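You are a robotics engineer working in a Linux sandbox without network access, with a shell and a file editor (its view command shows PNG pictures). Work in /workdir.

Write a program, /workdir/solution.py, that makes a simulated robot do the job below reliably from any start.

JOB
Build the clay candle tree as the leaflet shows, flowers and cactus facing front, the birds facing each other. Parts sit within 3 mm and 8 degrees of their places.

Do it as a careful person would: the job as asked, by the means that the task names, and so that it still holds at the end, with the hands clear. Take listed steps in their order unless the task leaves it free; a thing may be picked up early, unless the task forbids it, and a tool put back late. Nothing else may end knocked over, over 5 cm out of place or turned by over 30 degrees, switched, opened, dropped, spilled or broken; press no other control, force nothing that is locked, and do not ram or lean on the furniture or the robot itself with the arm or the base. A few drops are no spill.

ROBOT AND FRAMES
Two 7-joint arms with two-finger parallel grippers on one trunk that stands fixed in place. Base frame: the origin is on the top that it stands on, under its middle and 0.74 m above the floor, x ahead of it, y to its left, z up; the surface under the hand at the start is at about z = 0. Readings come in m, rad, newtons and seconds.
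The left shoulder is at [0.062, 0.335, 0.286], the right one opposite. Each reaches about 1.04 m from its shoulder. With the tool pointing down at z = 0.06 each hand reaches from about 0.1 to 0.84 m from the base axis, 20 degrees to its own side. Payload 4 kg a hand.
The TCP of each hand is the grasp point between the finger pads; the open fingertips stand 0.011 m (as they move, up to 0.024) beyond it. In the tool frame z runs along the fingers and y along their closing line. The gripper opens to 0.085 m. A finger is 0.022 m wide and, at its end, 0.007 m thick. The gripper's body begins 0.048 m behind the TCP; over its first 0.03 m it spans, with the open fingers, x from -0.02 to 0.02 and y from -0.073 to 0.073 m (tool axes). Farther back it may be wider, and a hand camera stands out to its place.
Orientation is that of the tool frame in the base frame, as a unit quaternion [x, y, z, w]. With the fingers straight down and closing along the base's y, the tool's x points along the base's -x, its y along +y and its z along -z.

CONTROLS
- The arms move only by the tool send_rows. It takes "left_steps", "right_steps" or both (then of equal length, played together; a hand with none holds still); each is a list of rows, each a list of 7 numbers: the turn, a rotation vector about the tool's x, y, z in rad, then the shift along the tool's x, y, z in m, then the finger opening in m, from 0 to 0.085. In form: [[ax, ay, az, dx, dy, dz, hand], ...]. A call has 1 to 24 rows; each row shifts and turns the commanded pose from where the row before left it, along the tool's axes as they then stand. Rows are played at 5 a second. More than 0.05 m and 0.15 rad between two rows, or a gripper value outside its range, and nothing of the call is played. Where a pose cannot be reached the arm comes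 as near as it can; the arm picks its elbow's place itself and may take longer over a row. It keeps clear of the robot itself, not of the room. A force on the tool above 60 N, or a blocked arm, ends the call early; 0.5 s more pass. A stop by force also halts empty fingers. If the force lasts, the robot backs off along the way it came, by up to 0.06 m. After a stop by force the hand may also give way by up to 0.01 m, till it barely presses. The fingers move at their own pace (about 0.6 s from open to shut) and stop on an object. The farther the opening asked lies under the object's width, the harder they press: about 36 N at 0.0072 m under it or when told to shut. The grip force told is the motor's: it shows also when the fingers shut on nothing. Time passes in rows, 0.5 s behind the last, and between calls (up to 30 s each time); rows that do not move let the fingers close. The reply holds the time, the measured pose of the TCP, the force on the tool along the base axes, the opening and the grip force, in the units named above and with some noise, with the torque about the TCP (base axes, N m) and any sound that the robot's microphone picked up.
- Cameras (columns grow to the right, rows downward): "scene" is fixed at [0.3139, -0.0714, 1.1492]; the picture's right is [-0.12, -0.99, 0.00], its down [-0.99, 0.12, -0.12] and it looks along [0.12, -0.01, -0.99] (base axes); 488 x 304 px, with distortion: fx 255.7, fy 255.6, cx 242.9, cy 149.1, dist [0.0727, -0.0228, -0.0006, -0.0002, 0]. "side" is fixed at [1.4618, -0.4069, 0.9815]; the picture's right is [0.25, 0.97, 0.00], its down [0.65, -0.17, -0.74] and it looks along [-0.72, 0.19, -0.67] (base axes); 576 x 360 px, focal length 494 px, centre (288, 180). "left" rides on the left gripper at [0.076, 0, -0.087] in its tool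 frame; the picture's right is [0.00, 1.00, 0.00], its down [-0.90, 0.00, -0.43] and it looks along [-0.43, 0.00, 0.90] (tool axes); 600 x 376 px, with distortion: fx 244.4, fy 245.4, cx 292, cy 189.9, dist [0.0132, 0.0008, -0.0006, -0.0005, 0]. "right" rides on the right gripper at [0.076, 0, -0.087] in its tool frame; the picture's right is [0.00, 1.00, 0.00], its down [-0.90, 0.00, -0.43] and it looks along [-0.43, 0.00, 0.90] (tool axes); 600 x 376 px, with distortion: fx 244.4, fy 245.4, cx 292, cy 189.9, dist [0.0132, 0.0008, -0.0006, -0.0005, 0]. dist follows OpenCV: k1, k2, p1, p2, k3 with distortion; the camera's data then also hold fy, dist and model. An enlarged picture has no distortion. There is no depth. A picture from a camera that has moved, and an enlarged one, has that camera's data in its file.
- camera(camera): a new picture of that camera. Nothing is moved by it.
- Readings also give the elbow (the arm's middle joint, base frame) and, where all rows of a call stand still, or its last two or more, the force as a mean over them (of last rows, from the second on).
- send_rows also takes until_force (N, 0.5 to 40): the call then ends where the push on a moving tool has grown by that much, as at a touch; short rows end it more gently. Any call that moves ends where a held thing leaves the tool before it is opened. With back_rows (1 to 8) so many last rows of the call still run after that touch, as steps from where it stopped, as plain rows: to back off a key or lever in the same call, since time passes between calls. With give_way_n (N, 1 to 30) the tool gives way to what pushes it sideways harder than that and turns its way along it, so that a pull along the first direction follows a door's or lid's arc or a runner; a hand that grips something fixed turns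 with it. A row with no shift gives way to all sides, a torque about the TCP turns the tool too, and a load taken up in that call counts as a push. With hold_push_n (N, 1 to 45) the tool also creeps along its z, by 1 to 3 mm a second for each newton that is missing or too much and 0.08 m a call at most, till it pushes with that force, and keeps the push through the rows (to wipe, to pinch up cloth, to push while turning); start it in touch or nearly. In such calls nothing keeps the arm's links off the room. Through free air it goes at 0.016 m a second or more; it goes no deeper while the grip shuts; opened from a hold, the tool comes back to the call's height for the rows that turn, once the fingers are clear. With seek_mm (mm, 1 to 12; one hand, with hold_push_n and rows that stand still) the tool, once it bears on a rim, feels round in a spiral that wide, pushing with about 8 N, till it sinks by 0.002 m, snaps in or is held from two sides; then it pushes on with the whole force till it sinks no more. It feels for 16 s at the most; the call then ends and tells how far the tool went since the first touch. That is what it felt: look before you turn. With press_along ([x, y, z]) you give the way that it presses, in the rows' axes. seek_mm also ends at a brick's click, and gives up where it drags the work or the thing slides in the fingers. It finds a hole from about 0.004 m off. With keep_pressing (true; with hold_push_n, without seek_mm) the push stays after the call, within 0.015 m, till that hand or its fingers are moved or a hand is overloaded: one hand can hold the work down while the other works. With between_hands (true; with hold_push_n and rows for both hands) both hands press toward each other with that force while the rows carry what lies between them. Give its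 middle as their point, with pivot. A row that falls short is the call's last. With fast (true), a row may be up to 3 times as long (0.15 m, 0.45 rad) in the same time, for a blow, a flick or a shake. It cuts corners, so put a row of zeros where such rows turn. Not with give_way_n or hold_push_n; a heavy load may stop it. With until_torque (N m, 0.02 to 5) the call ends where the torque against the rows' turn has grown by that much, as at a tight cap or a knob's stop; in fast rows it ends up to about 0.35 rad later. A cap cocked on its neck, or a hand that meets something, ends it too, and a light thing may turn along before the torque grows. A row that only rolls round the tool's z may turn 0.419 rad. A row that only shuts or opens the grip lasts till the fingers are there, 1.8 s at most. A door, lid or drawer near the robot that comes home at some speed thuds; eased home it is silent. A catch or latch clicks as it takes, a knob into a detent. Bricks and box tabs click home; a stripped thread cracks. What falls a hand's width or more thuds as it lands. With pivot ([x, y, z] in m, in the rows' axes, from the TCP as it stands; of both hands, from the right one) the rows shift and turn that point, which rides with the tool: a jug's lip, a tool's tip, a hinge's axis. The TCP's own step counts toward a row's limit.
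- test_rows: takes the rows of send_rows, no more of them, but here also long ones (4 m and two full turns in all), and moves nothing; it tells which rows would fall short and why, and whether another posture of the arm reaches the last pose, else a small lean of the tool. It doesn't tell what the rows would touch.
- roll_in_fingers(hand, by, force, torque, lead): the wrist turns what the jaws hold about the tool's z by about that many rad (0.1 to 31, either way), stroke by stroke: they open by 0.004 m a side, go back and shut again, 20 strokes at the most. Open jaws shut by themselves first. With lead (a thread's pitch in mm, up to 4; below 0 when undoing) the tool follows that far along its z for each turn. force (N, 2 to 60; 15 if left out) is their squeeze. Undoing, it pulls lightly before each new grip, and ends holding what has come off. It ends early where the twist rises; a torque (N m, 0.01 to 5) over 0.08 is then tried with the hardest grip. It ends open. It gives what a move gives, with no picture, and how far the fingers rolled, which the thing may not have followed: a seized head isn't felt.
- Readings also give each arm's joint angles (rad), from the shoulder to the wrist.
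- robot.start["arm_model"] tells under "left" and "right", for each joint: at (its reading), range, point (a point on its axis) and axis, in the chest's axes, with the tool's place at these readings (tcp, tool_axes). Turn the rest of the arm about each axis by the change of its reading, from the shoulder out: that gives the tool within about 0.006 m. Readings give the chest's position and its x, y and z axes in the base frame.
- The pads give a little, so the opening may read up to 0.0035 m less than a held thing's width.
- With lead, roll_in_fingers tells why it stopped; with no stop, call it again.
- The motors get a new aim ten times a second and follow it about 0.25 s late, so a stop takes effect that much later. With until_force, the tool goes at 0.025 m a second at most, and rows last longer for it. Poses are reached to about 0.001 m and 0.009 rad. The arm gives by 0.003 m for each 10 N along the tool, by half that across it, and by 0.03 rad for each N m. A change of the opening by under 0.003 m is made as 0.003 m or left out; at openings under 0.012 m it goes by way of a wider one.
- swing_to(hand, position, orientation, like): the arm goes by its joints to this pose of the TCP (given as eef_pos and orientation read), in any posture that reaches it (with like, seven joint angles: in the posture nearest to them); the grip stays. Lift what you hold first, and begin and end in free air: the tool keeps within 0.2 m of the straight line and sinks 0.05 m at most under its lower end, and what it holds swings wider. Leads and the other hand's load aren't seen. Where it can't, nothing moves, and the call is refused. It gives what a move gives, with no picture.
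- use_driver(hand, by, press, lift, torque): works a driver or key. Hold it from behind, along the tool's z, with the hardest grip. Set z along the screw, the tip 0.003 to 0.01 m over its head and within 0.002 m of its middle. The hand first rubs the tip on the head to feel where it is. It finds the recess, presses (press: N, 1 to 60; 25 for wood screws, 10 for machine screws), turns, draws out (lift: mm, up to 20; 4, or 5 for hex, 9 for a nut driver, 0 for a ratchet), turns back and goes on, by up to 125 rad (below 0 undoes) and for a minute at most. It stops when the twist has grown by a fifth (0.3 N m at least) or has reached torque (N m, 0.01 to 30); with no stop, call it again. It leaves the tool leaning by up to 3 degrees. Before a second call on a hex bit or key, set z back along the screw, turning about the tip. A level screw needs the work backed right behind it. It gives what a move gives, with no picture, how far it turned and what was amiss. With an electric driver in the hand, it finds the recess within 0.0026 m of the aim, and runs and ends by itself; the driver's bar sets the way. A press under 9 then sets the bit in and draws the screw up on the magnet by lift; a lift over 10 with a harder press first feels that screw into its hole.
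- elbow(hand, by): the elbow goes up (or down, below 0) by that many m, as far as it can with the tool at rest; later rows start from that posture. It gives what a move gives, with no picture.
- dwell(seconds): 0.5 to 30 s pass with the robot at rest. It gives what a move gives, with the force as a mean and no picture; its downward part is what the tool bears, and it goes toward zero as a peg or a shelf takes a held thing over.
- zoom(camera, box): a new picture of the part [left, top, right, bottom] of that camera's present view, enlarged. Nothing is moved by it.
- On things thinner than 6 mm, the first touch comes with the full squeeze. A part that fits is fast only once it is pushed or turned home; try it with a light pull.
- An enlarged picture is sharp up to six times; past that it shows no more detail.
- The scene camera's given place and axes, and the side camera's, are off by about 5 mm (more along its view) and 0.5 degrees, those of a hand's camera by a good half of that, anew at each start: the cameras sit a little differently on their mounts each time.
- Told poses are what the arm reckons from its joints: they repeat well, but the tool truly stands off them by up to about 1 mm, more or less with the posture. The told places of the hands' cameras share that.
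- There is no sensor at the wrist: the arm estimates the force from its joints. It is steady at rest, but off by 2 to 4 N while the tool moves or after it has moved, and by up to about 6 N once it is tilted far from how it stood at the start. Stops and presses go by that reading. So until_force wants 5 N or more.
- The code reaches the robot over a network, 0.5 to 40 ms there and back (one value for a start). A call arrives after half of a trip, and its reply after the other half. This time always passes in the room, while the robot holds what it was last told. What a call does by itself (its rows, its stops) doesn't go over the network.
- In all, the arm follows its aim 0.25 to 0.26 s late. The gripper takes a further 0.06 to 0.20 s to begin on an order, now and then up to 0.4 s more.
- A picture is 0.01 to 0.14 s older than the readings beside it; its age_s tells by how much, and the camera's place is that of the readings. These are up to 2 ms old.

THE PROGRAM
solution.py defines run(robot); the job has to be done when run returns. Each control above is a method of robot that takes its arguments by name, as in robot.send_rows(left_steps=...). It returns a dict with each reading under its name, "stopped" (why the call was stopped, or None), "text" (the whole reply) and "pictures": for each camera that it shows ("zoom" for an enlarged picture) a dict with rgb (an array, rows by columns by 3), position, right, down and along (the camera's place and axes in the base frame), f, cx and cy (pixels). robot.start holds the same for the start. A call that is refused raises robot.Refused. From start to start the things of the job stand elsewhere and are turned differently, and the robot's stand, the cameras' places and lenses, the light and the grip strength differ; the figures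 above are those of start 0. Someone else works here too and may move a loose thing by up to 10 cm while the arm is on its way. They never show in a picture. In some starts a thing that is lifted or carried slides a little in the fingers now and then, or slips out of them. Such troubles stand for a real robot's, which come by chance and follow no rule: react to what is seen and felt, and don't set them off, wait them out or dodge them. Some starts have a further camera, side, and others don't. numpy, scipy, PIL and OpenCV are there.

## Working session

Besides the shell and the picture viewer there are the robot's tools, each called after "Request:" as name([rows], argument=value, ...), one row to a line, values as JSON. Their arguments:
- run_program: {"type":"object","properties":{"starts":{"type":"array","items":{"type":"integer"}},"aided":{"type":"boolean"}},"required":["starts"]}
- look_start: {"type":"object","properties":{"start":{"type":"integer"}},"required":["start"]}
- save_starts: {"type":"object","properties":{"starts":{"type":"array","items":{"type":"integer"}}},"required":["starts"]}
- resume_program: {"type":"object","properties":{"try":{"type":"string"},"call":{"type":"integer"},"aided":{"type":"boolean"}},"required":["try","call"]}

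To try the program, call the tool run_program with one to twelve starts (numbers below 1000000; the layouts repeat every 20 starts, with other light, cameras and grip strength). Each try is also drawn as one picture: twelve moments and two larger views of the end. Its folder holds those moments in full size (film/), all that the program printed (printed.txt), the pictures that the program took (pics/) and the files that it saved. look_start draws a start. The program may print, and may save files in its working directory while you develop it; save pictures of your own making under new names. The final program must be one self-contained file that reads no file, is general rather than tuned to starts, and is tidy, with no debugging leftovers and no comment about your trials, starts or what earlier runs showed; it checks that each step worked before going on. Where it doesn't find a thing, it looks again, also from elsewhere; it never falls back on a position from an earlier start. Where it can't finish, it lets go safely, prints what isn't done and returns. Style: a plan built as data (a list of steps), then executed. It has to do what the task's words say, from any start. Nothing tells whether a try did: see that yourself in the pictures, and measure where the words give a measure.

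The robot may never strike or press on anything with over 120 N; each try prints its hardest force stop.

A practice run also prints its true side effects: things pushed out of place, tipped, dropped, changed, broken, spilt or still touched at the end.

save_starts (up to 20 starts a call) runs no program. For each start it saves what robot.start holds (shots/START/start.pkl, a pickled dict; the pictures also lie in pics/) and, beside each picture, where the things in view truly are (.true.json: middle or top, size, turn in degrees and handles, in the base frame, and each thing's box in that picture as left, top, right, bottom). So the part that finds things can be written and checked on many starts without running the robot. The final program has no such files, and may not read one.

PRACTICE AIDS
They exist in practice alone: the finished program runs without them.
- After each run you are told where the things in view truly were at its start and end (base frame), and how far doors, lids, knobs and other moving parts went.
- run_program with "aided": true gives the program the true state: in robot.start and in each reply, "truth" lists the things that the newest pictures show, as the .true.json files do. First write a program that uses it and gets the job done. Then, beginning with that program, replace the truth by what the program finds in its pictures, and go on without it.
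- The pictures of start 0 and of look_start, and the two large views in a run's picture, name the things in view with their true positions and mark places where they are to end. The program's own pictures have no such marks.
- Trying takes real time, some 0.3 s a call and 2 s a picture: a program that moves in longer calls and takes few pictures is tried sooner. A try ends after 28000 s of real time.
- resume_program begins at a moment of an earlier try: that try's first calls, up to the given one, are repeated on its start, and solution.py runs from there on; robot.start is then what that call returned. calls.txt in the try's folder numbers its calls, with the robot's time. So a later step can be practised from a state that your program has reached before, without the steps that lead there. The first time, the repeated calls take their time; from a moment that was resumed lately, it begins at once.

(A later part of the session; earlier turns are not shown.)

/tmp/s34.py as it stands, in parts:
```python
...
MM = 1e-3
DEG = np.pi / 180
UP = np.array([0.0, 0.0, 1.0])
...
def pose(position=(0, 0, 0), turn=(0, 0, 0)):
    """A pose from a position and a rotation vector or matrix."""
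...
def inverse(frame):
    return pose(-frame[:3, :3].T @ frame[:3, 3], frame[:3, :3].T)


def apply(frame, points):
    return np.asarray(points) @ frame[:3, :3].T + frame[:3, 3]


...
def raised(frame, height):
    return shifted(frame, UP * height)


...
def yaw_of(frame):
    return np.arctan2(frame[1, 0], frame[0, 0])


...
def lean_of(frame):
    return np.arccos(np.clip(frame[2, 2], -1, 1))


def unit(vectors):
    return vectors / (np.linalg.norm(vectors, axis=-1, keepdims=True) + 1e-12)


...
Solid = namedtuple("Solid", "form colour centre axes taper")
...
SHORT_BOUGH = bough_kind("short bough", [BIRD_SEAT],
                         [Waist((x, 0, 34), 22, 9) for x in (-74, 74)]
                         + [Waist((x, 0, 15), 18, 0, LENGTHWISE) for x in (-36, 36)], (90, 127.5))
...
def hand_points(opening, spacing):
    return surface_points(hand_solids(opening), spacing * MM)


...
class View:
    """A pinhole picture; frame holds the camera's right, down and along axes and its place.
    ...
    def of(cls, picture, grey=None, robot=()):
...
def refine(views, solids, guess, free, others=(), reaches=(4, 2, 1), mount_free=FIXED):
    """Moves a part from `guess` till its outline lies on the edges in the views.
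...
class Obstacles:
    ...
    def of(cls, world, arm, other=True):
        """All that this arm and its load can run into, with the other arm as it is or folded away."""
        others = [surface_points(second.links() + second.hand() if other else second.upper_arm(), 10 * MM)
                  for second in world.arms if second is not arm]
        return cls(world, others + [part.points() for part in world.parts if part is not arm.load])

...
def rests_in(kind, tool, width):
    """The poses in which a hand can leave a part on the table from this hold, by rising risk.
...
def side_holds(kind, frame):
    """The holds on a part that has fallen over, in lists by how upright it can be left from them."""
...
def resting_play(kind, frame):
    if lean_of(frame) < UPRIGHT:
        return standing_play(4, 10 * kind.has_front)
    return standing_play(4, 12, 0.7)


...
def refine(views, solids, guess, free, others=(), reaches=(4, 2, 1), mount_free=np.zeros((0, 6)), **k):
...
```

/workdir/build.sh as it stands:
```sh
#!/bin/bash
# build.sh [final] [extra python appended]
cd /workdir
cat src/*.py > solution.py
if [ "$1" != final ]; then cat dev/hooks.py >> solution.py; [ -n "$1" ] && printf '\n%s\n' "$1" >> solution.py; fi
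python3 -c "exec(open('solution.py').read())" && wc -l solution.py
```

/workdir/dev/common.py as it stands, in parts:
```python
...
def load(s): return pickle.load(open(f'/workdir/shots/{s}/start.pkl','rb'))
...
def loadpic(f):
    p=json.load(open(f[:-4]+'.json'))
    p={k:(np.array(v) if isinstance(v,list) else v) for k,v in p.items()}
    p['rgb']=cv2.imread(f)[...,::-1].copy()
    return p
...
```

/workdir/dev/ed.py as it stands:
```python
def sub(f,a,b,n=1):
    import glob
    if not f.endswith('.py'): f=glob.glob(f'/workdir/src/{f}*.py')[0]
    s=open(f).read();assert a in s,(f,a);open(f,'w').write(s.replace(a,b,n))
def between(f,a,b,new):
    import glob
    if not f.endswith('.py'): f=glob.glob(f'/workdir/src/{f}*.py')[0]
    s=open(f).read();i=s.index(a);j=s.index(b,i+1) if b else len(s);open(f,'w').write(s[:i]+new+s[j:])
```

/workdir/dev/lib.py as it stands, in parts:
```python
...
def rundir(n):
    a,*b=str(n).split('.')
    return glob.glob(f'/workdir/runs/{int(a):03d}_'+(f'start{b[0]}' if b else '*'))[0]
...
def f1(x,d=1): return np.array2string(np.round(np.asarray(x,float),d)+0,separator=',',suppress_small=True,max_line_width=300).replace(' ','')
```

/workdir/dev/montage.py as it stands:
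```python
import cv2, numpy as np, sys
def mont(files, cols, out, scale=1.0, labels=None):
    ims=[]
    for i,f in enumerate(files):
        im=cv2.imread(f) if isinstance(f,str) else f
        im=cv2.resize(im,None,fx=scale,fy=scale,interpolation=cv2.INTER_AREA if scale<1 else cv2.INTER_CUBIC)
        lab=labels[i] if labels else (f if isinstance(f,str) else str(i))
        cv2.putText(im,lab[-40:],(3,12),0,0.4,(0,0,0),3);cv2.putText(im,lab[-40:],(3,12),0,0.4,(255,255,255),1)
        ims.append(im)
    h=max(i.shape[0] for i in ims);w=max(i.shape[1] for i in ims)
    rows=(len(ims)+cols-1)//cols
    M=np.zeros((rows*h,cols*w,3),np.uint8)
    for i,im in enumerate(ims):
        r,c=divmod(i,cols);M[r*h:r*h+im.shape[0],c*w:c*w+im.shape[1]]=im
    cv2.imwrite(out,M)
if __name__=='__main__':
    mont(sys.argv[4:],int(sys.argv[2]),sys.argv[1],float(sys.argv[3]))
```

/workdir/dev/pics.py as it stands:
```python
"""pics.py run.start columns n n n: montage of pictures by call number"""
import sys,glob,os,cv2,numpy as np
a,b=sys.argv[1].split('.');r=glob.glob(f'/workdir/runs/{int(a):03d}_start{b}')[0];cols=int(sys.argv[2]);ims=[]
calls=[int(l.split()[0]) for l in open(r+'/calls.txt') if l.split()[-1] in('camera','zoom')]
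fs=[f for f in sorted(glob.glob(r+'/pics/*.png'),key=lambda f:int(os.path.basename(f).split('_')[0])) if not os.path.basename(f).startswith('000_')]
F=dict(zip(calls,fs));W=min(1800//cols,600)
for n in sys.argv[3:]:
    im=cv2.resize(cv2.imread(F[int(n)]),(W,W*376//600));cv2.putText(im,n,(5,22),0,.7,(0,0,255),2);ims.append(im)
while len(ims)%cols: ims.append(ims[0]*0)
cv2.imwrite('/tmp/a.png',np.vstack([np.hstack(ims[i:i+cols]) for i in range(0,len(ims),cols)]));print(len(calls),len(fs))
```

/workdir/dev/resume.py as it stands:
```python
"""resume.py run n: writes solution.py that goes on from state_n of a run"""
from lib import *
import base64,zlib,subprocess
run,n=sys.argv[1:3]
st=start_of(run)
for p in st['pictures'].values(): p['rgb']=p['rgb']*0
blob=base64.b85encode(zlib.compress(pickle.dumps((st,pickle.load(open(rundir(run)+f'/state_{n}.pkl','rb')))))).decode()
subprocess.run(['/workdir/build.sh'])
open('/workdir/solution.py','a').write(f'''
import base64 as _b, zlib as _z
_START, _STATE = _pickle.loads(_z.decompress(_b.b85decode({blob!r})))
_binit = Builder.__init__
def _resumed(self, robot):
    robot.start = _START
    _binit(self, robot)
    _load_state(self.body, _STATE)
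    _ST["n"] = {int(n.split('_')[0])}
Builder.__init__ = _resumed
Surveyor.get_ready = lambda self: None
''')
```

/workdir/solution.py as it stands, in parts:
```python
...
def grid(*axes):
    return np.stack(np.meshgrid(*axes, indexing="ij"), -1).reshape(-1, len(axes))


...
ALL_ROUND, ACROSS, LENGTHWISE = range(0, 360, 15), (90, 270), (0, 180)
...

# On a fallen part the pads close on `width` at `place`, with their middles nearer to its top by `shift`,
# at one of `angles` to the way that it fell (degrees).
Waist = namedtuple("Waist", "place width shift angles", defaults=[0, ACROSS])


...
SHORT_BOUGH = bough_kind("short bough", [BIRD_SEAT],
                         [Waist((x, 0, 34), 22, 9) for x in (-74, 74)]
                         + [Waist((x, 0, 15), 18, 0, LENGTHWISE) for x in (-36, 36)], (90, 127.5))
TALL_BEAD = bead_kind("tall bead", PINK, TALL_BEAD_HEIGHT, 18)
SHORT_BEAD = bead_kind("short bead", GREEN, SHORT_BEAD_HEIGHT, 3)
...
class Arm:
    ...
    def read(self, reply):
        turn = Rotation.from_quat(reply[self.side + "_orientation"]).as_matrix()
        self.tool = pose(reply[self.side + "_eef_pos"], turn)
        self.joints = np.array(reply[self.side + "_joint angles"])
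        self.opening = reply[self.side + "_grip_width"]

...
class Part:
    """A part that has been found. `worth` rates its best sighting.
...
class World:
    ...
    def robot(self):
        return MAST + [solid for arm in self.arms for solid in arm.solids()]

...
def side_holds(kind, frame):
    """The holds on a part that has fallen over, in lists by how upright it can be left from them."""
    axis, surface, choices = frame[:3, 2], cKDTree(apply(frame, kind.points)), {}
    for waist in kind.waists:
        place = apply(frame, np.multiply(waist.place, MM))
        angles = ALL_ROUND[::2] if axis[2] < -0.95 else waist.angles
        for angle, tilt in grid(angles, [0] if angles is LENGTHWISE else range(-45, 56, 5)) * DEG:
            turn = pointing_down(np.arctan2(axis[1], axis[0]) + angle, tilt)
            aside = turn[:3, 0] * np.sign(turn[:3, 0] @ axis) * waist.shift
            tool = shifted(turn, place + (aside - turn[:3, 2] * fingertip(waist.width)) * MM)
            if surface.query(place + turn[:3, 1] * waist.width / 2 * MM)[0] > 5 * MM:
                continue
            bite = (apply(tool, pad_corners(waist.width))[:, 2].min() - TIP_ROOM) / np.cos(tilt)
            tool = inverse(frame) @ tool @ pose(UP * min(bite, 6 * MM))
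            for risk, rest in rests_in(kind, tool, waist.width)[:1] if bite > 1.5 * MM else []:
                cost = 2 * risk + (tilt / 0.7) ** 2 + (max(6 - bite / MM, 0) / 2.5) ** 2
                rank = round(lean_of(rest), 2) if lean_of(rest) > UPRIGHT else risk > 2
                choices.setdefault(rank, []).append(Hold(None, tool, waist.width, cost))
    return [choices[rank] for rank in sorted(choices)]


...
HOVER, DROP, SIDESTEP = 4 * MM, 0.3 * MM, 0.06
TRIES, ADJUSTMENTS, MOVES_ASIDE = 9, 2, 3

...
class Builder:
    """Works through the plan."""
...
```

```bash
cd /workdir && cat runs/036_start142/printed.txt | head -20; grep -v "swing\|straight" runs/036_start142/log.txt | cut -c1-165 | awk '{k=$1; if ($3=="fit"){c[k]++; if (c[k]>4) next} print}' | head -70
```

```text
setback: no short bough is to be seen
setback: no short bough is to be seen
setback: no short bough is to be seen
setback: the fingers did not get hold of the short bough
setback: the fingers did not get hold of the short bough
setback: the fingers did not get hold of the short bough
setback: the fingers did not get hold of the short bough
setback: the short bough is not where it was
setback: no short bough is to be seen
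not done: short bough, short bead, left bird, right bird, top cup, left cup, right cup, top candle, left candle, right candle
                                                                                                                                                                                                                                                                                                                                                                                                                                                                                                                                                                                                                                                                                                                                                                                                                                                                                                                                                                                                                                                                                                                                                                                                                                                                                                                                                                                                                                                                                                                                                                                                                                                                                                                                                                                                                                                                                                                                                                                                                                                                                                                                                                                                                                                                                                                                                                  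                                                                                                                                                                                                                                                                                                                                                                                                                                                                                                                                                                                                                                                                                                                                                      
 306  520.1   fit foot 1 agree 0.74 moved [-0.9,-9.5,0.1][-0.,-0.,-1.6] at [298.4,-157.2,0.1] yaw -82.6 lean 0.0
 329  565.6 SETBACK no short bough is to be seen
 329  565.6 STEP short bough cpu 11
 350  618.8 SETBACK no short bough is to be seen
 350  618.8 STEP short bough cpu 19
 381  708.3 SETBACK no short bough is to be seen
 381  708.3 STEP short bough cpu 46
 395  729.7   notice +short_bough[597,-97]0.36L
 397  729.7   grip r 0.0 -> 0.0 drift [0.,0.,0.][0.,0.,0.]
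 399  737.8   grip r 0.031 -> 0.0307 drift [0.1,-0.,0.][0.,0.,-0.5]
 401  737.8   fit short bough 1 agree 0.27 moved [5.1,-1.4,1.7][0.1,-2.4,-0.3] at [596.6,-91.1,30.8] yaw 68.4 lean 127.3
 401  737.8   fit short bough 1 agree 0.68 moved [-1.2,7.7,1.1][1.3,3.4,3.9] at [595.8,-89.9,33.1] yaw 58.8 lean 156.9
 401  737.8   fit short bough 1 agree 0.68 moved [-3.6,1.7,0.8][-21.9,14.4,-1.] at [595.6,-90.1,31.8] yaw 59.4 lean 158.1
 401  737.8   fit short bough 1 agree 0.67 moved [-8.2,-7.8,0.9][-42.4,23.3,-4.8] at [595.8,-89.4,35.7] yaw 59.7 lean 155.9
 402  741.4   grip r 0.055 -> 0.0548 drift [0.,0.,0.][0.,0.,0.]
 405  747.9   grip r 0 -> 0.0444 drift [-0.1,-0.2,-0.5][0.,0.,0.]
 406  747.9   fit short bough 1 agree 0.69 moved [0.7,-0.3,-0.3][-0.9,-0.1,-0.1] at [595.9,-89.5,31.9] yaw 59.5 lean 158.6
 407  749.6 NOTE put_down short bough 1
 410  756.1   in hand [2.9,4.6,-2.1] change [-0.,-0.1,-0.1][-0.,-0.1,0.] true - foot - alike 0.62
 414  762.5   grip r 0.062 -> 0.0619 drift [0.,0.,0.][0.,0.,0.]
 417  763.9   fit short bough 1 agree 0.55 moved [-0.2,0.3,0.2][-0.7,0.6,-0.4] at [509.4,-116.1,38.1] yaw 77.4 lean 139.7
 417  763.9   fit short bough 1 agree 0.23 moved [-2.,-0.,0.][0.1,0.1,0.3] at [516.9,-116.9,18.8] yaw 77.3 lean 89.9
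 417  763.9   fit short bough 1 agree 0.66 moved [-0.5,0.6,-1.2][0.3,0.,0.1] at [512.9,-117.7,31.] yaw 77.3 lean 127.2
 417  763.9 STEP short bough cpu 64
 418  767.1   grip r 0.031 -> 0.0307 drift [0.1,0.3,0.3][0.,0.,0.]
 420  771.1   grip r 0.031 -> 0.0307 drift [0.,0.,0.][0.,0.,0.]
 422  771.1   fit short bough 1 agree 0.69 moved [0.2,0.1,-0.3][-0.1,0.1,0.1] at [513.2,-117.6,31.1] yaw 77.1 lean 127.3
 422  771.1   fit short bough 1 agree 0.69 moved [-0.5,-0.,-0.3][0.2,0.6,0.5] at [513.3,-117.5,30.9] yaw 77.1 lean 127.3
 422  771.1   grip r 0.031 -> 0.0307 drift [0.,0.,0.][0.,0.,0.]
 425  776.7   grip r 0 -> 0.0149 drift [0.,0.2,0.1][-0.1,0.1,-0.1]
 426  776.7   fit short bough 1 agree 0.30 moved [0.,2.,-2.8][1.2,2.9,2.3] at [516.6,-118.3,31.1] yaw 73.4 lean 126.1
 427  777.8   grip r 0.031 -> 0.0307 drift [0.,0.5,-0.1][0.1,-0.1,-0.]
 428  779.1 SETBACK the fingers did not get hold of the short bough
 428  779.1 STEP short bough cpu 68
 429  782.2   grip l 0.031 -> 0.0316 drift [0.,0.,0.][-0.1,-0.,-0.5]
 433  796.5   grip l 0.031 -> 0.0316 drift [0.,0.,0.][0.,0.,0.]
 435  796.5   fit short bough 1 agree 0.32 moved [-1.1,-1.5,2.4][-1.,-4.7,-3.2] at [510.2,-118.,30.7] yaw 82.8 lean 128.3
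 435  796.5   fit short bough 1 agree 0.33 moved [0.4,-2.,3.1][-1.,-1.5,-1.4] at [509.4,-117.7,30.5] yaw 83.1 lean 128.5
 435  796.5   fit short bough 1 agree 0.12 moved [11.,4.4,6.2][44.1,30.3,-34.5] at [507.6,-105.1,24.2] yaw 79.5 lean 109.3
 435  796.5   fit short bough 1 agree 0.45 moved [-2.1,-1.1,3.4][-14.,16.,-12.7] at [506.6,-115.3,29.9] yaw 81.1 lean 145.8
 435  796.5   grip l 0.031 -> 0.0316 drift [0.,0.,0.][0.,0.,0.]
 438  807.0   grip l 0 -> 0.0151 drift [-0.,0.,-0.5][-0.1,0.1,0.]
 439  807.0   fit short bough 1 agree 0.35 moved [-1.,-1.,1.9][-5.6,-0.1,-3.4] at [504.1,-116.9,31.3] yaw 88.3 lean 134.2
 440  808.3   grip l 0.031 -> 0.0307 drift [0.,0.,0.][0.,0.,0.]
 441  809.6 SETBACK the fingers did not get hold of the short bough
 441  809.6 STEP short bough cpu 78
 441  809.6   grip l 0.031 -> 0.0307 drift [0.,0.,0.][0.,0.,0.]
 442  821.6   grip l 0.031 -> 0.0307 drift [0.,0.,0.][0.,0.,0.]
 443  821.6   notice ~short_bough[504,-111]0.38L
 444  821.6   fit short bough 1 agree 0.32 moved [-1.4,-0.,0.1][0.2,0.3,0.3] at [503.9,-112.7,18.8] yaw 94.2 lean 89.8
 444  821.6   fit short bough 1 agree 0.36 moved [-1.4,-0.,-0.8][0.2,0.1,0.3] at [503.9,-112.7,18.8] yaw 94.2 lean 89.8
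 444  821.6   fit short bough 1 agree 0.61 moved [0.5,0.6,-1.][0.2,0.3,-0.2] at [501.3,-113.8,30.8] yaw 94.2 lean 127.3
 444  821.6   grip l 0.031 -> 0.0307 drift [0.,0.,0.][0.,0.,0.]
 447  828.3   grip l 0 -> 0.0149 drift [-0.,0.1,0.1][0.1,-0.1,-0.1]
 448  828.3   fit short bough 1 agree 0.32 moved [0.5,2.1,-2.9][1.4,3.,2.4] at [504.8,-113.,31.] yaw 90.4 lean 125.9
 449  829.5   grip l 0.031 -> 0.0307 drift [0.,-0.1,-0.1][0.,0.,0.1]
 450  830.8 SETBACK the fingers did not get hold of the short bough
 450  830.8 STEP short bough cpu 82
 450  830.8   grip r 0.031 -> 0.0307 drift [0.,0.,0.][0.,0.,0.]
 452  844.0   grip r 0.031 -> 0.0307 drift [0.,0.,0.][0.,0.,0.]
 454  844.0   fit short bough 1 agree 0.35 moved [-2.,-1.3,2.1][-0.9,-4.1,-3.1] at [499.,-116.,30.6] yaw 99.4 lean 128.3
 454  844.0   fit short bough 1 agree 0.29 moved [30.8,12.1,16.4][15.3,15.1,-17.2] at [494.8,-92.4,1.] yaw 98.3 lean 133.7
 454  844.0   fit short bough 1 agree 0.44 moved [3.9,11.,6.1][-4.2,14.,-15.1] at [500.4,-113.,15.6] yaw 97.9 lean 128.8
 454  844.0   fit short bough 1 agree 0.19 moved [-2.2,4.2,-2.5][15.4,4.2,2.6] at [505.9,-115.5,19.1] yaw 100.0 lean 85.0
 454  844.0   grip r 0.031 -> 0.0307 drift [0.,0.,0.][0.,0.,0.]
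 457  853.1   grip r 0 -> 0.0149 drift [-0.,0.,0.1][-0.,0.2,-0.]
 458  853.1   fit short bough 1 agree 0.78 moved [1.3,-0.1,2.6][0.5,-5.,0.5] at [492.4,-115.6,32.6] yaw 106.6 lean 128.1
 459  854.5 NOTE put_down short bough 1
 462  873.1   in hand [-37.3,-6.3,5.6] change [0.,-0.2,-0.1][-0.1,0.2,-0.2] true - foot - alike 0.59
 466  879.9   grip r 0.031 -> 0.0307 drift [0.,0.,-0.1][0.,0.,0.]
```

```bash
cd /workdir && grep -v "swing\|straight" runs/036_start142/log.txt | cut -c1-150 | awk '{k=$1; if ($3=="fit"){c[k]++; if (c[k]>3) next} print}' | awk '$1>=466' | head -24; ./py dev/pics.py 36.142 4 406 417 422 426 435 439 458 462 469 473 474 475 2>&1 | tail -1; sed -n '/^ *4[67]/p' runs/036_start142/calls.txt | tr '\n' ';'; head -3 runs/036_start142/calls.txt; ls runs/036_start142/ov*short_bough* | xargs -n1 basename | tr '\n' ' '
```

```text
 466  879.9   grip r 0.031 -> 0.0307 drift [0.,0.,-0.1][0.,0.,0.]
 469  881.2   fit short bough 1 agree 0.61 moved [-0.9,-0.9,1.3][0.4,0.2,-0.4] at [579.1,-117.2,34.3] yaw 142.8 lean 127.1
 469  881.2   fit short bough 1 agree 0.37 moved [1.4,-1.6,2.3][-0.4,-1.6,-0.8] at [582.5,-113.7,30.6] yaw 138.7 lean 127.9
 469  881.2 STEP short bough cpu 105
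 469  881.2   grip l 0.031 -> 0.0307 drift [0.,0.,0.][0.,0.,0.]
 472  892.5   grip l 0.035 -> 0.0348 drift [-0.,-0.1,0.1][0.,0.,0.]
 474  892.5   fit short bough 1 agree 0.57 moved [-1.4,1.,-1.5][0.7,0.2,0.3] at [578.5,-115.2,30.9] yaw 142.1 lean 126.8
 474  892.5   fit short bough 1 agree 0.23 moved [-0.8,0.4,1.1][-2.5,-1.6,-3.5] at [577.6,-113.6,18.4] yaw 143.8 lean 92.6
 474  892.5   fit short bough 1 agree 0.56 moved [0.5,0.3,-0.5][0.9,-0.1,0.] at [578.5,-115.2,30.8] yaw 142.1 lean 126.6
 474  892.5   grip r 0.031 -> 0.0307 drift [0.,0.,0.][0.,0.,0.]
 476  908.5   grip r 0.031 -> 0.0307 drift [0.,0.,0.][0.,0.,0.]
 478  908.5   fit short bough 1 agree 0.67 moved [-0.6,-0.1,-0.1][-0.3,-0.,-0.2] at [579.,-115.6,31.] yaw 142.3 lean 127.0
 478  908.5   fit short bough 1 agree 0.31 moved [0.,0.,-0.3][-0.3,0.4,-0.8] at [581.8,-114.6,18.8] yaw 142.4 lean 90.3
 478  908.5   fit short bough 1 agree 0.67 moved [0.5,0.2,-0.5][0.1,0.6,0.2] at [579.,-115.6,30.9] yaw 142.3 lean 127.4
 478  908.5   grip r 0.031 -> 0.0307 drift [0.,0.,0.][0.,0.,0.]
 481  914.2   grip r 0 -> 0.0149 drift [-0.,0.1,-0.1][-0.,-0.,-0.1]
 482  914.2   fit short bough 1 agree 0.27 moved [-0.5,1.5,-1.5][-3.1,3.7,-4.4] at [580.6,-114.2,30.6] yaw 142.1 lean 130.3
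 483  915.3   grip r 0.031 -> 0.0307 drift [0.1,-0.4,0.][0.2,0.2,-0.]
 484  916.6 SETBACK the fingers did not get hold of the short bough
 484  916.6 STEP short bough cpu 118
 485  919.6   grip l 0.031 -> 0.0307 drift [0.,0.,0.][0.,0.,0.]
 487  928.9   grip l 0.031 -> 0.0307 drift [0.,0.,0.][0.,0.,0.]
 489  928.9   fit short bough 1 agree 0.26 moved [0.7,-1.5,2.][-0.6,-4.3,-2.9] at [576.9,-117.2,30.8] yaw 147.4 lean 128.1
 489  928.9   fit short bough 1 agree 0.58 moved [2.6,1.9,5.8][-18.5,15.4,-15.] at [571.2,-116.9,21.8] yaw 147.5 lean 137.5
KeyError: 406
46 69.9 s zoom;47 79.6 s send_rows;460 871.4 s swing_to;461 873.1 s swing_to;462 873.1 s zoom;463 873.6 s camera;464 874.6 s send_rows;465 878.7 s send_rows;466 879.9 s send_rows;467 881.2 s send_rows;468 881.2 s camera;469 881.5 s zoom;470 887.8 s swing_to;471 891.6 s swing_to;472 892.5 s send_rows;473 892.5 s camera;474 892.8 s zoom;475 904.7 s swing_to;476 908.5 s swing_to;477 908.5 s camera;478 908.8 s zoom;479 910.2 s send_rows;1 8.2 s swing_to
2 11.9 s swing_to
3 11.9 s camera
ov_0401_short_bough.jpg ov_0406_short_bough.jpg ov_0417_short_bough.jpg ov_0422_short_bough.jpg ov_0426_short_bough.jpg ov_0435_short_bough.jpg ov_0439_short_bough.jpg ov_0444_short_bough.jpg ov_0448_short_bough.jpg ov_0454_short_bough.jpg ov_0458_short_bough.jpg ov_0469_short_bough.jpg ov_0474_short_bough.jpg ov_0478_short_bough.jpg ov_0482_short_bough.jpg ov_0489_short_bough.jpg ov_0494_short_bough.jpg 
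```

```bash
cd /workdir && cat > /tmp/m.py <<'E'
import sys,cv2,numpy as np,glob
r=glob.glob('/workdir/runs/%03d_start%s'%(int(sys.argv[1].split('.')[0]),sys.argv[1].split('.')[1]))[0];cols=int(sys.argv[2]);ims=[];W=min(600,1800//cols)
for n in sys.argv[3:]:
    f=glob.glob(r+'/ov_%04d_*'%int(n))[0];im=cv2.resize(cv2.imread(f),(W,W*376//600));cv2.putText(im,n,(5,22),0,.7,(0,0,255),2);ims.append(im)
while len(ims)%cols: ims.append(ims[0]*0)
cv2.imwrite('/tmp/a.png',np.vstack([np.hstack(ims[i:i+cols]) for i in range(0,len(ims),cols)]))
E
cp /tmp/m.py dev/ovs.py; ./py dev/ovs.py 36.142 3 422 426 448 458 478 482
```

```text
(no output)
```

View /tmp/a.png

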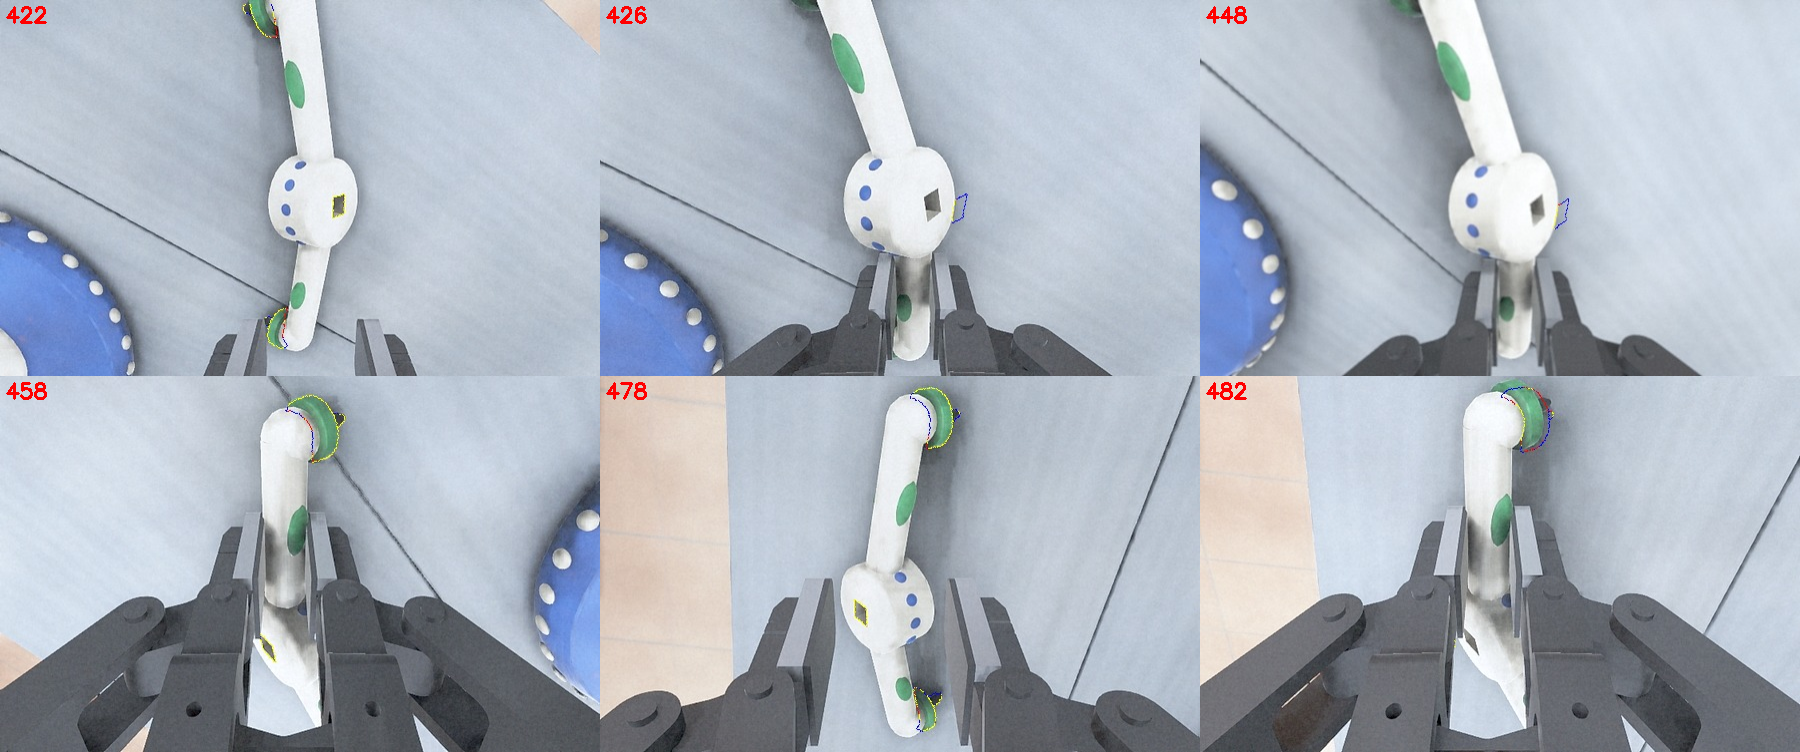

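```bash
cd /workdir/dev && ls ../runs/036_start142/state_*; cat > t54.py <<'E'
from lib import *
K=SHORT_BOUGH
for f in K.falls:
    for ch in side_holds(K,f):
        d={}
        for h in ch:
            r=rests_in(K,h.tool,h.width)[0];d.setdefault(h.width,[]).append((round(h.cost,1),round(lean_of(r[1])/DEG),round(np.arccos(-(f@h.tool)[2,2])/DEG),round(apply(r[1],K.points)[:,2].min()/MM,1)))
        print('lean',round(lean_of(f)/DEG),{w:(len(v),sorted(v)[:8:2]) for w,v in d.items()})
s=pickle.load(open(rundir('36.142')+'/state_459_put.pkl','rb'))
a=s['arms'][1];tool=inverse(a['in_hand']);print(f1(tool[:3,3]/MM),f1(tool[:3,2],2))
print([(round(r,1),round(lean_of(x)/DEG),round(apply(x,K.points)[:,2].min()/MM,1)) for r,x in rests_in(K,tool,a['width'])])
hinge=unit(np.cross(UP,tool[:3,2]));rest=pose(turn=hinge*np.pi/2);rest=raised(rest,-apply(rest,K.points)[:,2].min())
print(hinge,apply(rest,K.points)[:,2].mean(),apply(rest@tool,hand_points(18,3.5))[:,2].min())
E
../py t54.py
```

```text
../runs/036_start142/state_329.pkl
../runs/036_start142/state_350.pkl
../runs/036_start142/state_381.pkl
../runs/036_start142/state_407_put.pkl
../runs/036_start142/state_428.pkl
../runs/036_start142/state_441.pkl
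../runs/036_start142/state_450.pkl
../runs/036_start142/state_459_put.pkl
../runs/036_start142/state_484.pkl
../runs/036_start142/state_494.pkl
../runs/036_start142/state_530.pkl
lean 90 {22: (40, [(np.float64(0.9), 0, 35, np.float64(0.0)), (np.float64(0.9), 0, 35, np.float64(0.0)), (np.float64(0.9), 4, 25, np.float64(0.0)), (np.float64(0.9), 4, 25, np.float64(0.0))])}
lean 90 {22: (4, [(np.float64(4.9), 24, 5, np.float64(0.0)), (np.float64(5.0), 20, 5, np.float64(0.0))])}
lean 90 {22: (40, [(np.float64(31.4), 90, 0, np.float64(0.0)), (np.float64(31.4), 90, 5, np.float64(0.0)), (np.float64(31.5), 90, 10, np.float64(0.0)), (np.float64(31.5), 90, 10, np.float64(0.0))]), 18: (4, [(np.float64(31.4), 90, 0, np.float64(0.0)), (np.float64(31.4), 90, 0, np.float64(0.0))])}
lean 128 {22: (40, [(np.float64(31.4), 90, 0, np.float64(0.0)), (np.float64(31.4), 90, 0, np.float64(0.0)), (np.float64(31.4), 90, 5, np.float64(0.0)), (np.float64(31.4), 90, 5, np.float64(0.0))]), 18: (4, [(np.float64(31.4), 90, 0, np.float64(0.0)), (np.float64(31.4), 90, 0, np.float64(0.0))])}
lean 128 {22: (18, [(np.float64(44.8), 127, 20, np.float64(0.0)), (np.float64(44.9), 127, 25, np.float64(0.0)), (np.float64(45.1), 127, 30, np.float64(0.0)), (np.float64(45.3), 127, 35, np.float64(0.0))])}
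[-35.4,-13.7,4.6] [-0.06,0.79,0.61]
[(np.float64(15.8), 90, np.float64(1.0)), (np.float64(22.3), 127, np.float64(0.0))]
[-0.99705807 -0.07664993  0.        ] 0.01889841491886371 -0.0002259606678811088
```

```bash
cd /workdir && cat > /tmp/p2.py <<'E'
import sys;sys.path.insert(0,'/workdir/dev')
from ed import *
sub('20','''# On a fallen part the pads close on `width` at `place`, with their middles nearer to its top by `shift`,
# at one of `angles` to the way that it fell (degrees).
Waist = namedtuple("Waist", "place width shift angles", defaults=[0, ACROSS])
''','''# On a fallen part the pads close on `width` at `place`, with their middles nearer to its top by `shift`.
Waist = namedtuple("Waist", "place width shift", defaults=[0])
''')
sub('20','''                         [Waist((x, 0, 34), 22, 9) for x in (-74, 74)]
                         + [Waist((x, 0, 15), 18, 0, LENGTHWISE) for x in (-36, 36)], (90, 127.5))
''','''                         [Waist((x, 0, 34), 22, 9) for x in (-74, 74)], (90, 127.5))
''')
sub('70','''        angles = ALL_ROUND[::2] if axis[2] < -0.95 else waist.angles
        for angle, tilt in grid(angles, [0] if angles is LENGTHWISE else range(-45, 56, 5)) * DEG:
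''','''        for angle, tilt in grid(ALL_ROUND[::2] if axis[2] < -0.95 else ACROSS, range(-45, 56, 5)) * DEG:
''')
sub('90','TRIES, ADJUSTMENTS, MOVES_ASIDE = 9,','TRIES, ADJUSTMENTS, MOVES_ASIDE = 12,')
E
./py /tmp/p2.py && ./build.sh final && ./py dev/lint.py && cat > dev/res142.sh <<'F'
cd /workdir/dev && ../py resume.py 34.142 303 && cat >> ../solution.py <<'E'
def _resumed2(self, robot):
    now = robot.start
    _resumed(self, robot)
    for a in self.arms:
        a.read(now); a.aim = a.tool; a.trail = [a.joints]; a.asked = min(a.opening, 0.085); a.porch = a.clear_height = None
    w = self.world
    w.missed.append(Part(SHORT_BOUGH, pose((0.62, -0.2, 0.2)), 0.6)); w.upset = True; w.tree_astray = True
Builder.__init__ = _resumed2
E
F
bash dev/res142.sh
```

```text
2436 solution.py
undefined []
unused ['run']
unread attrs []
unknown attrs ['astype']
long 0 lines 2436
2667 solution.py
```

Request:
resume_program(try="033_start142", call=303)

```text
start 142: the program ran to its end; ended at 1510 s after 517 calls; force stops 0; side effects: none; picture: runs/037_start142/film.png
truly, at the start (base frame, m): clay tree foot middle [0.299, -0.157, 0.103], turned -83.0 degrees; long bough middle [0.459, -0.088, 0.028], turned 138.0 degrees; tall bead middle [0.498, -0.242, 0.021], turned -145.0 degrees; short bough middle [0.749, -0.297, 0.025], turned 177.0 degrees; short bead middle [0.151, 0.277, 0.011], turned -14.0 degrees; clay cactus middle [0.328, 0.07, 0.029], turned 107.0 degrees; clay pineapple middle [0.115, 0.046, 0.027], turned -18.0 degrees; clay pineapple middle [0.023, 0.1, 0.027], turned -146.0 degrees; yellow clay flower middle [0.587, -0.238, 0.025], turned 135.0 degrees; yellow clay flower middle [0.08, -0.035, 0.025], turned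 166.0 degrees; pink clay flower middle [0.416, -0.268, 0.025], turned 166.0 degrees; pink clay flower middle [0.287, 0.045, 0.025], turned 142.0 degrees; clay bird middle [0.591, -0.324, 0.023], turned 118.0 degrees; clay bird middle [0.196, 0.142, 0.023], turned 129.0 degrees; candle cup middle [0.386, -0.356, 0.018], turned -63.0 degrees; candle cup middle [0.113, -0.235, 0.018], turned -180.0 degrees
truly, at the end (base frame, m): clay tree foot middle [0.299, -0.157, 0.103], turned -83.0 degrees; long bough middle [0.3, -0.157, 0.104], turned 97.0 degrees; tall bead middle [0.299, -0.157, 0.123], turned -174.0 degrees; short bough middle [0.299, -0.157, 0.169], turned -83.0 degrees; short bead middle [0.299, -0.157, 0.181], turned 7.0 degrees; clay cactus middle [0.239, -0.165, 0.052], turned 97.0 degrees; clay pineapple middle [0.251, -0.119, 0.05], turned 18.0 degrees; clay pineapple middle [0.261, -0.205, 0.05], turned 157.0 degrees; yellow clay flower middle [0.293, -0.101, 0.122], turned -82.0 degrees; yellow clay flower middle [0.306, -0.212, 0.122], turned -80.0 degrees; pink clay flower middle [0.312, -0.258, 0.128], turned 98.0 degrees; pink clay flower middle [0.287, -0.055, 0.128], turned 97.0 degrees; clay bird middle [0.309, -0.231, 0.203], turned 97.0 degrees; clay bird middle [0.29, -0.083, 0.203], turned -83.0 degrees; candle cup middle [0.299, -0.157, 0.21], turned -41.0 degrees; candle cup middle [0.318, -0.307, 0.138], turned -164.0 degrees
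```

```bash
cd /workdir && cat runs/037_start142/printed.txt | cut -c1-200 | head -20; grep "STEP\|SETBACK\|NOTE\|notice\|PLACED" runs/037_start142/log.txt | cut -c1-140 | head -60
```

```text
setback: no short bough is to be seen
setback: no short bough is to be seen
setback: no short bough is to be seen
setback: the short bough is not where it was
setback: the short bough is not where it was
setback: the short bough is not where it was
setback: the part slipped out
setback: the fingers did not get hold of the short bough
setback: the part slipped out
setback: the part slipped out
setback: there is no way to take the cup
setback: there is no free way
setback: there is no free way
the candle tree is built
                                                                                                                                                                                                        
 330  563.2 SETBACK no short bough is to be seen
 330  563.2 STEP short bough cpu 12
 353  619.9 SETBACK no short bough is to be seen
 353  619.9 STEP short bough cpu 21
 376  682.6 SETBACK no short bough is to be seen
 376  682.6 STEP short bough cpu 34
 393  716.7   notice +short_bough[596,-99]0.38L
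 408  746.8 NOTE put_down short bough 1
 417  766.0   notice -short_bough[473,-82]0.00L
 417  766.0 NOTE miss short_bough[473,-82]0.00L
 417  766.0 SETBACK the short bough is not where it was
 422  781.1   notice +short_bough[474,-84]0.39L
 423  781.1 STEP short bough cpu 72
 436  816.5 NOTE put_down short bough 1
 445  833.2   notice -short_bough[507,-44]0.00L
 445  833.2 NOTE miss short_bough[507,-44]0.00L
 445  833.2 SETBACK the short bough is not where it was
 448  836.8   notice +short_bough[446,-80]0.60L
 448  836.8 STEP short bough cpu 93
 451  847.6   notice -short_bough[446,-80]0.60L
 451  847.6 NOTE miss short_bough[446,-80]0.60L
 451  847.6 SETBACK the short bough is not where it was
 462  868.8   notice +short_bough[508,-46]0.50L +candle[95,257]0.45L
 464  868.8 STEP short bough cpu 104
 472  884.6 NOTE put_down short bough 1
 473  891.8 NOTE miss short_bough[472,2]0.60L
 473  891.8 SETBACK the part slipped out
 473  891.8 NOTE review 9
 477  900.9   notice +short_bough[338,13]0.35L
 479  900.9 STEP short bough cpu 117
 489  927.3 SETBACK the fingers did not get hold of the short bough
 489  927.3 STEP short bough cpu 125
 498  951.8 NOTE miss short_bough[338,9]0.60L
 498  951.8 SETBACK the part slipped out
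 498  951.8 NOTE review 9
 507  979.2   notice -candle[95,257]0.45L
 512  984.5   notice +short_bough[346,11]0.47L
 512  984.5 STEP short bough cpu 149
 521 1004.0 NOTE put_down short bough 1
 532 1025.3 STEP short bough cpu 164
 556 1060.5 PLACED short bough true - base -
 556 1060.5 STEP short bead cpu 172
 578 1097.3 PLACED short bead true - base -
 578 1097.3 STEP left bird cpu 182
 600 1125.7 PLACED left bird true - base -
 600 1125.7 STEP right bird cpu 189
 621 1158.5 PLACED right bird true - base -
 621 1158.5 STEP top cup cpu 195
 632 1181.0 NOTE miss cup[151,-210]0.60
 632 1181.0 SETBACK the part slipped out
 632 1181.0 NOTE review 13
 639 1195.6   notice +cup[89,-132]0.60
 639 1195.6 STEP top cup cpu 207
 643 1201.9 SETBACK there is no way to take the cup
 643 1201.9 STEP top cup cpu 211
 665 1239.9 PLACED top cup true - base -
 665 1239.9 STEP left cup cpu 224
 676 1258.4   notice -yellow_flower[397,-362]0.44
 686 1268.0 PLACED left cup true - base -
 686 1268.0 STEP right cup cpu 233
```

```bash
cd /workdir && awk '($1>=423 && $1<=445) || ($1>=464 && $1<=473) || ($1>=484 && $1<=498) || ($1>=628 && $1<=632)' runs/037_start142/log.txt | cut -c1-150 | awk '{k=$1; if ($3=="fit"){c[k]++; if (c[k]>3) next} print}' | grep -v "straight.*err \[-\?0\.[0-9]*,-\?0\.[0-9]*,-\?0\.[0-9]*\]" | head -70; grep "no free way" -B4 runs/037_start142/log.txt | cut -c1-150; ls runs/037_start142/ov*short_bough* | xargs -n1 basename | cut -c4-7| tr '\n' ' '
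```

```text
 423  781.1 STEP short bough cpu 72
 424  786.7   grip l 0.035 -> 0.0355 drift [0.1,-0.1,0.][0.,0.,0.]
 425  789.7   swing r [-0.6,0.45,0.,1.2,0.,1.5,-1.69] off 0.02 [468.,-608.,330.]
 426  793.6   swing l [0.25,0.71,-0.,1.1,0.14,1.35,-1.65] off 0.02 [628.,229.,225.]
 427  796.4   swing l [1.09,0.97,0.,0.99,0.28,1.21,-1.71] off 0.01 [422.,-198.,106.]
 427  796.4   swing l [1.09,0.97,0.,0.99,0.28,1.21,-1.71] off 0.01 [422.,-198.,106.]
 427  796.4   grip l 0.035 -> 0.0355 drift [0.,0.,0.][0.,0.,0.]
 429  796.4   fit short bough 1 agree 0.57 moved [0.6,1.4,-2.4][0.3,0.2,0.4] at [476.4,-82.1,31.1] yaw 118.9 lean 127.2
 429  796.4   fit short bough 1 agree 0.17 moved [1.9,-0.1,0.4][-0.9,0.1,-0.9] at [477.4,-80.3,18.9] yaw 119.0 lean 90.9
 429  796.4   fit short bough 1 agree 0.57 moved [-0.8,0.1,-0.5][0.4,0.1,0.2] at [476.4,-82.1,31.] yaw 119.0 lean 127.1
 429  796.4   grip l 0.035 -> 0.0355 drift [0.,0.,0.][0.,0.,0.]
 433  813.0   grip l 0 -> 0.0221 drift [-0.1,-0.,-0.1][0.,0.,0.]
 434  813.0   fit short bough 1 agree 0.62 moved [-0.1,-0.6,-0.7][1.2,-0.1,0.8] at [476.6,-82.1,31.9] yaw 118.5 lean 126.1
 436  816.5 NOTE put_down short bough 1
 437  824.0   swing l [0.9,1.03,0.01,0.86,0.,1.35,-1.39] off 0.01 [459.,-158.,100.]
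 438  825.8   swing l [0.64,1.13,0.,0.69,-0.33,1.51,-1.01] off 0.01 [506.,-126.,97.]
 439  825.8   in hand [40.6,-73.5,6.4] change [0.,-0.,-0.][0.,0.,0.1] true - foot - alike 0.57
 443  832.0   grip l 0.077 -> 0.0775 drift [0.7,0.5,1.][0.,0.,0.]
 445  833.2   notice -short_bough[507,-44]0.00L
 445  833.2 NOTE miss short_bough[507,-44]0.00L
 445  833.2 SETBACK the short bough is not where it was
 464  868.8 STEP short bough cpu 104
 464  868.8   grip l 0.035 -> 0.0352 drift [0.,0.,0.][0.,0.,0.]
 465  876.5   swing l [0.86,0.65,0.,1.75,0.39,0.7,1.59] off 0.04 [436.,5.,92.]
 465  876.5   grip l 0.035 -> 0.0352 drift [0.,0.,0.][0.,0.,0.]
 467  876.5   fit short bough 1 agree 0.77 moved [0.1,0.3,0.8][-0.3,-1.7,-5.9] at [507.3,-45.9,18.4] yaw 114.1 lean 90.4
 467  876.5   fit short bough 1 agree 0.77 moved [2.1,0.3,1.][-0.1,-4.4,-5.9] at [507.3,-45.9,18.4] yaw 114.1 lean 90.4
 467  876.5   fit short bough 1 agree 0.18 moved [-0.5,-0.6,0.9][0.3,1.2,0.3] at [512.5,-47.8,30.7] yaw 108.5 lean 127.2
 467  876.5   grip l 0.035 -> 0.0352 drift [0.,0.,0.][0.,0.,0.]
 470  883.3   grip l 0 -> 0.0216 drift [-0.4,-0.2,-0.1][-0.1,-0.,0.]
 471  883.3   fit short bough 1 agree 0.74 moved [0.5,-0.7,0.9][0.2,-0.4,-0.6] at [506.3,-45.9,19.1] yaw 114.5 lean 90.1
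 472  884.6 NOTE put_down short bough 1
 473  891.8 STOPPED swing_to stopped (left hand): the held thing left the tool; the commanded pose is now the measured one
 473  891.8 NOTE miss short_bough[472,2]0.60L
 473  891.8 SETBACK the part slipped out
 473  891.8 NOTE review 9
 484  917.0   fit short bough 1 agree 0.60 moved [-3.7,0.4,-0.8][0.,0.9,1.2] at [339.2,9.3,30.9] yaw 96.0 lean 127.5
 484  917.0   fit short bough 1 agree 0.40 moved [4.3,14.7,11.6][9.,8.8,-6.5] at [341.1,10.8,16.7] yaw 90.7 lean 139.5
 484  917.0   fit short bough 1 agree 0.40 moved [2.7,11.5,5.9][-15.1,10.2,-2.7] at [341.2,10.9,16.4] yaw 90.7 lean 139.1
 484  917.0   grip r 0.053 -> 0.0528 drift [0.,0.,0.][0.,0.,0.]
 487  924.9   grip r 0 -> 0.0451 drift [0.,-0.1,-0.3][-0.,-0.2,-0.]
 488  925.8   grip r 0.053 -> 0.0532 drift [-0.,0.,0.1][0.,0.,0.]
 489  927.3 SETBACK the fingers did not get hold of the short bough
 489  927.3 STEP short bough cpu 125
 489  927.3   grip r 0.053 -> 0.0532 drift [0.,0.,0.][0.,0.,0.]
 490  936.6   swing r [1.15,0.76,0.22,1.35,-0.05,1.39,-2.73] off 0.01 [316.,44.,143.]
 491  938.0   swing r [1.02,0.82,0.,1.42,0.17,1.31,-2.82] off 0.03 [329.,13.,96.]
 491  938.0   grip r 0.053 -> 0.0532 drift [0.,0.,0.][0.,0.,0.]
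 493  938.0   fit short bough 1 agree 0.59 moved [0.,-0.7,0.3][0.5,-0.,-0.6] at [338.5,9.2,31.3] yaw 96.3 lean 126.9
 493  938.0   fit short bough 1 agree 0.45 moved [3.4,0.1,0.5][-0.9,0.1,0.1] at [341.,9.5,18.7] yaw 96.5 lean 90.9
 493  938.0   fit short bough 1 agree 0.58 moved [-0.9,0.8,-1.7][0.5,0.4,0.] at [338.6,9.1,31.1] yaw 96.3 lean 127.0
 493  938.0   grip r 0.053 -> 0.0532 drift [0.,0.,0.][0.,0.,0.]
 496  950.5   grip r 0 -> 0.0437 drift [-0.1,-0.4,-0.6][0.1,-0.4,-0.1]
 497  950.5   fit short bough 1 agree 0.68 moved [0.5,0.2,-0.][-2.4,-0.5,1.1] at [338.6,9.7,31.1] yaw 96.0 lean 129.3
 498  951.8 STOPPED send_rows stopped in row 4 (right hand): the held thing left the tool; the commanded pose is now the measured one
 498  951.8 NOTE miss short_bough[338,9]0.60L
 498  951.8 SETBACK the part slipped out
 498  951.8 NOTE review 9
 629 1174.0   grip r 0 -> 0.0281 drift [-0.1,-0.,0.1][0.,0.,0.]
 630 1174.0   fit cup 1 agree 0.92 moved [0.1,0.2,-0.1][0.,0.,0.] at [114.,-233.9,0.1] yaw 0.0 lean 0.0
 632 1181.0 STOPPED swing_to stopped (right hand): the held thing left the tool; the commanded pose is now the measured one
 632 1181.0 NOTE miss cup[151,-210]0.60
 632 1181.0 SETBACK the part slipped out
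 632 1181.0 NOTE review 13
 686 1268.0   judge left cup 0 [-0.7,0.3,1.4][-0.1,-0.9,-0.] sway 0.0 true -
 686 1268.0 PLACED left cup true - base -
 686 1268.0 STEP right cup cpu 233
 686 1268.0   grip l 0 -> 0.0 drift [0.,0.,0.][0.,0.,0.]
 686 1268.0 SETBACK there is no free way
 686 1268.0 STEP right cup cpu 257
 686 1268.0   grip l 0 -> 0.0 drift [0.,0.,0.][0.,0.,0.]
 686 1268.0 SETBACK there is no free way
0398 0403 0407 0429 0434 0467 0471 0484 0493 0497 0516 0520 0532 0537 0541 0556 0591 0594 0612 0615 0634 0636 0819 
```

```bash
cd /workdir/dev && cat > t55.py <<'E'
from lib import *
import lib
def load_fits(n,first):
    r=rundir(n)
    calls=[int(l.split()[0]) for l in open(r+'/calls.txt') if l.split()[-1] in('camera','zoom') and int(l.split()[0])>first]
    fs=[f for f in sorted(glob.glob(r+'/pics/*.png'),key=lambda f:int(os.path.basename(f).split('_')[0])) if not os.path.basename(f).startswith('000_')]
    F=dict(zip(calls[::-1],fs[::-1]))
    for c,name,views,solids,guess,free,others,reaches,p,agree in pickle.load(open(r+'/fits.pkl','rb')):
        if name=='short bough' and reaches==(6,3,1.5):
            fr,fo,ce,sz,g,rob,call=views[0]
            yield c,View(fr,fo,ce,sz,View.of(loadpic(F[call])).rgb,g,[Solid(*s) for s in rob]),guess,[Solid(*s) for s in others],agree
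for n in ('36.142','37.142'):
  for c,view,guess,others,agree in load_fits(n,303):
    if agree<0.6 and lean_of(guess)>2:
        out=[refine([view],SHORT_BOUGH.solids,guess,resting_play(SHORT_BOUGH,guess),others,r) for r in ((6,3,1.5),(14,10,6,3,1.5))]
        print(n,c,'%.2f'%agree,*['%.2f %s yaw %.0f'%(f.agreement,f1(f.pose[:3,3]/MM,0),yaw_of(f.pose)/DEG) for f in out])
E
../py t55.py
```

```text
36.142 401 0.27 0.27 [597.,-91.,31.] yaw 68 0.18 [602.,-98.,31.] yaw 60
36.142 417 0.55 0.55 [509.,-116.,38.] yaw 77 0.46 [510.,-116.,38.] yaw 78
36.142 435 0.32 0.32 [510.,-118.,31.] yaw 83 0.71 [507.,-116.,31.] yaw 86
36.142 435 0.33 0.33 [509.,-118.,30.] yaw 83 0.69 [507.,-116.,31.] yaw 86
36.142 454 0.35 0.35 [499.,-116.,31.] yaw 99 0.69 [495.,-115.,31.] yaw 103
36.142 469 0.37 0.37 [583.,-114.,31.] yaw 139 0.64 [579.,-116.,31.] yaw 142
36.142 474 0.57 0.57 [579.,-115.,31.] yaw 142 0.57 [578.,-115.,31.] yaw 142
36.142 474 0.56 0.56 [579.,-115.,31.] yaw 142 0.57 [578.,-115.,31.] yaw 142
36.142 489 0.26 0.26 [577.,-117.,31.] yaw 147 0.68 [573.,-119.,31.] yaw 151
36.142 494 0.36 0.36 [573.,-121.,32.] yaw 151 0.36 [573.,-121.,32.] yaw 150
36.142 494 0.19 0.19 [589.,-108.,31.] yaw 138 0.17 [590.,-109.,31.] yaw 137
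37.142 398 0.30 0.30 [593.,-95.,30.] yaw 73 0.29 [593.,-95.,30.] yaw 73
37.142 398 0.31 0.31 [593.,-95.,30.] yaw 73 0.30 [593.,-95.,30.] yaw 73
37.142 429 0.57 0.57 [476.,-82.,31.] yaw 119 0.58 [476.,-82.,31.] yaw 119
37.142 429 0.57 0.57 [476.,-82.,31.] yaw 119 0.57 [476.,-82.,31.] yaw 119
37.142 467 0.18 0.18 [512.,-48.,31.] yaw 108 0.17 [512.,-48.,31.] yaw 107
37.142 484 0.60 0.60 [339.,9.,31.] yaw 96 0.60 [339.,9.,31.] yaw 96
37.142 493 0.59 0.59 [339.,9.,31.] yaw 96 0.58 [339.,9.,31.] yaw 96
37.142 493 0.58 0.58 [339.,9.,31.] yaw 96 0.58 [339.,9.,31.] yaw 96
37.142 532 0.25 0.25 [488.,-153.,30.] yaw -130 0.21 [489.,-152.,30.] yaw -128
```

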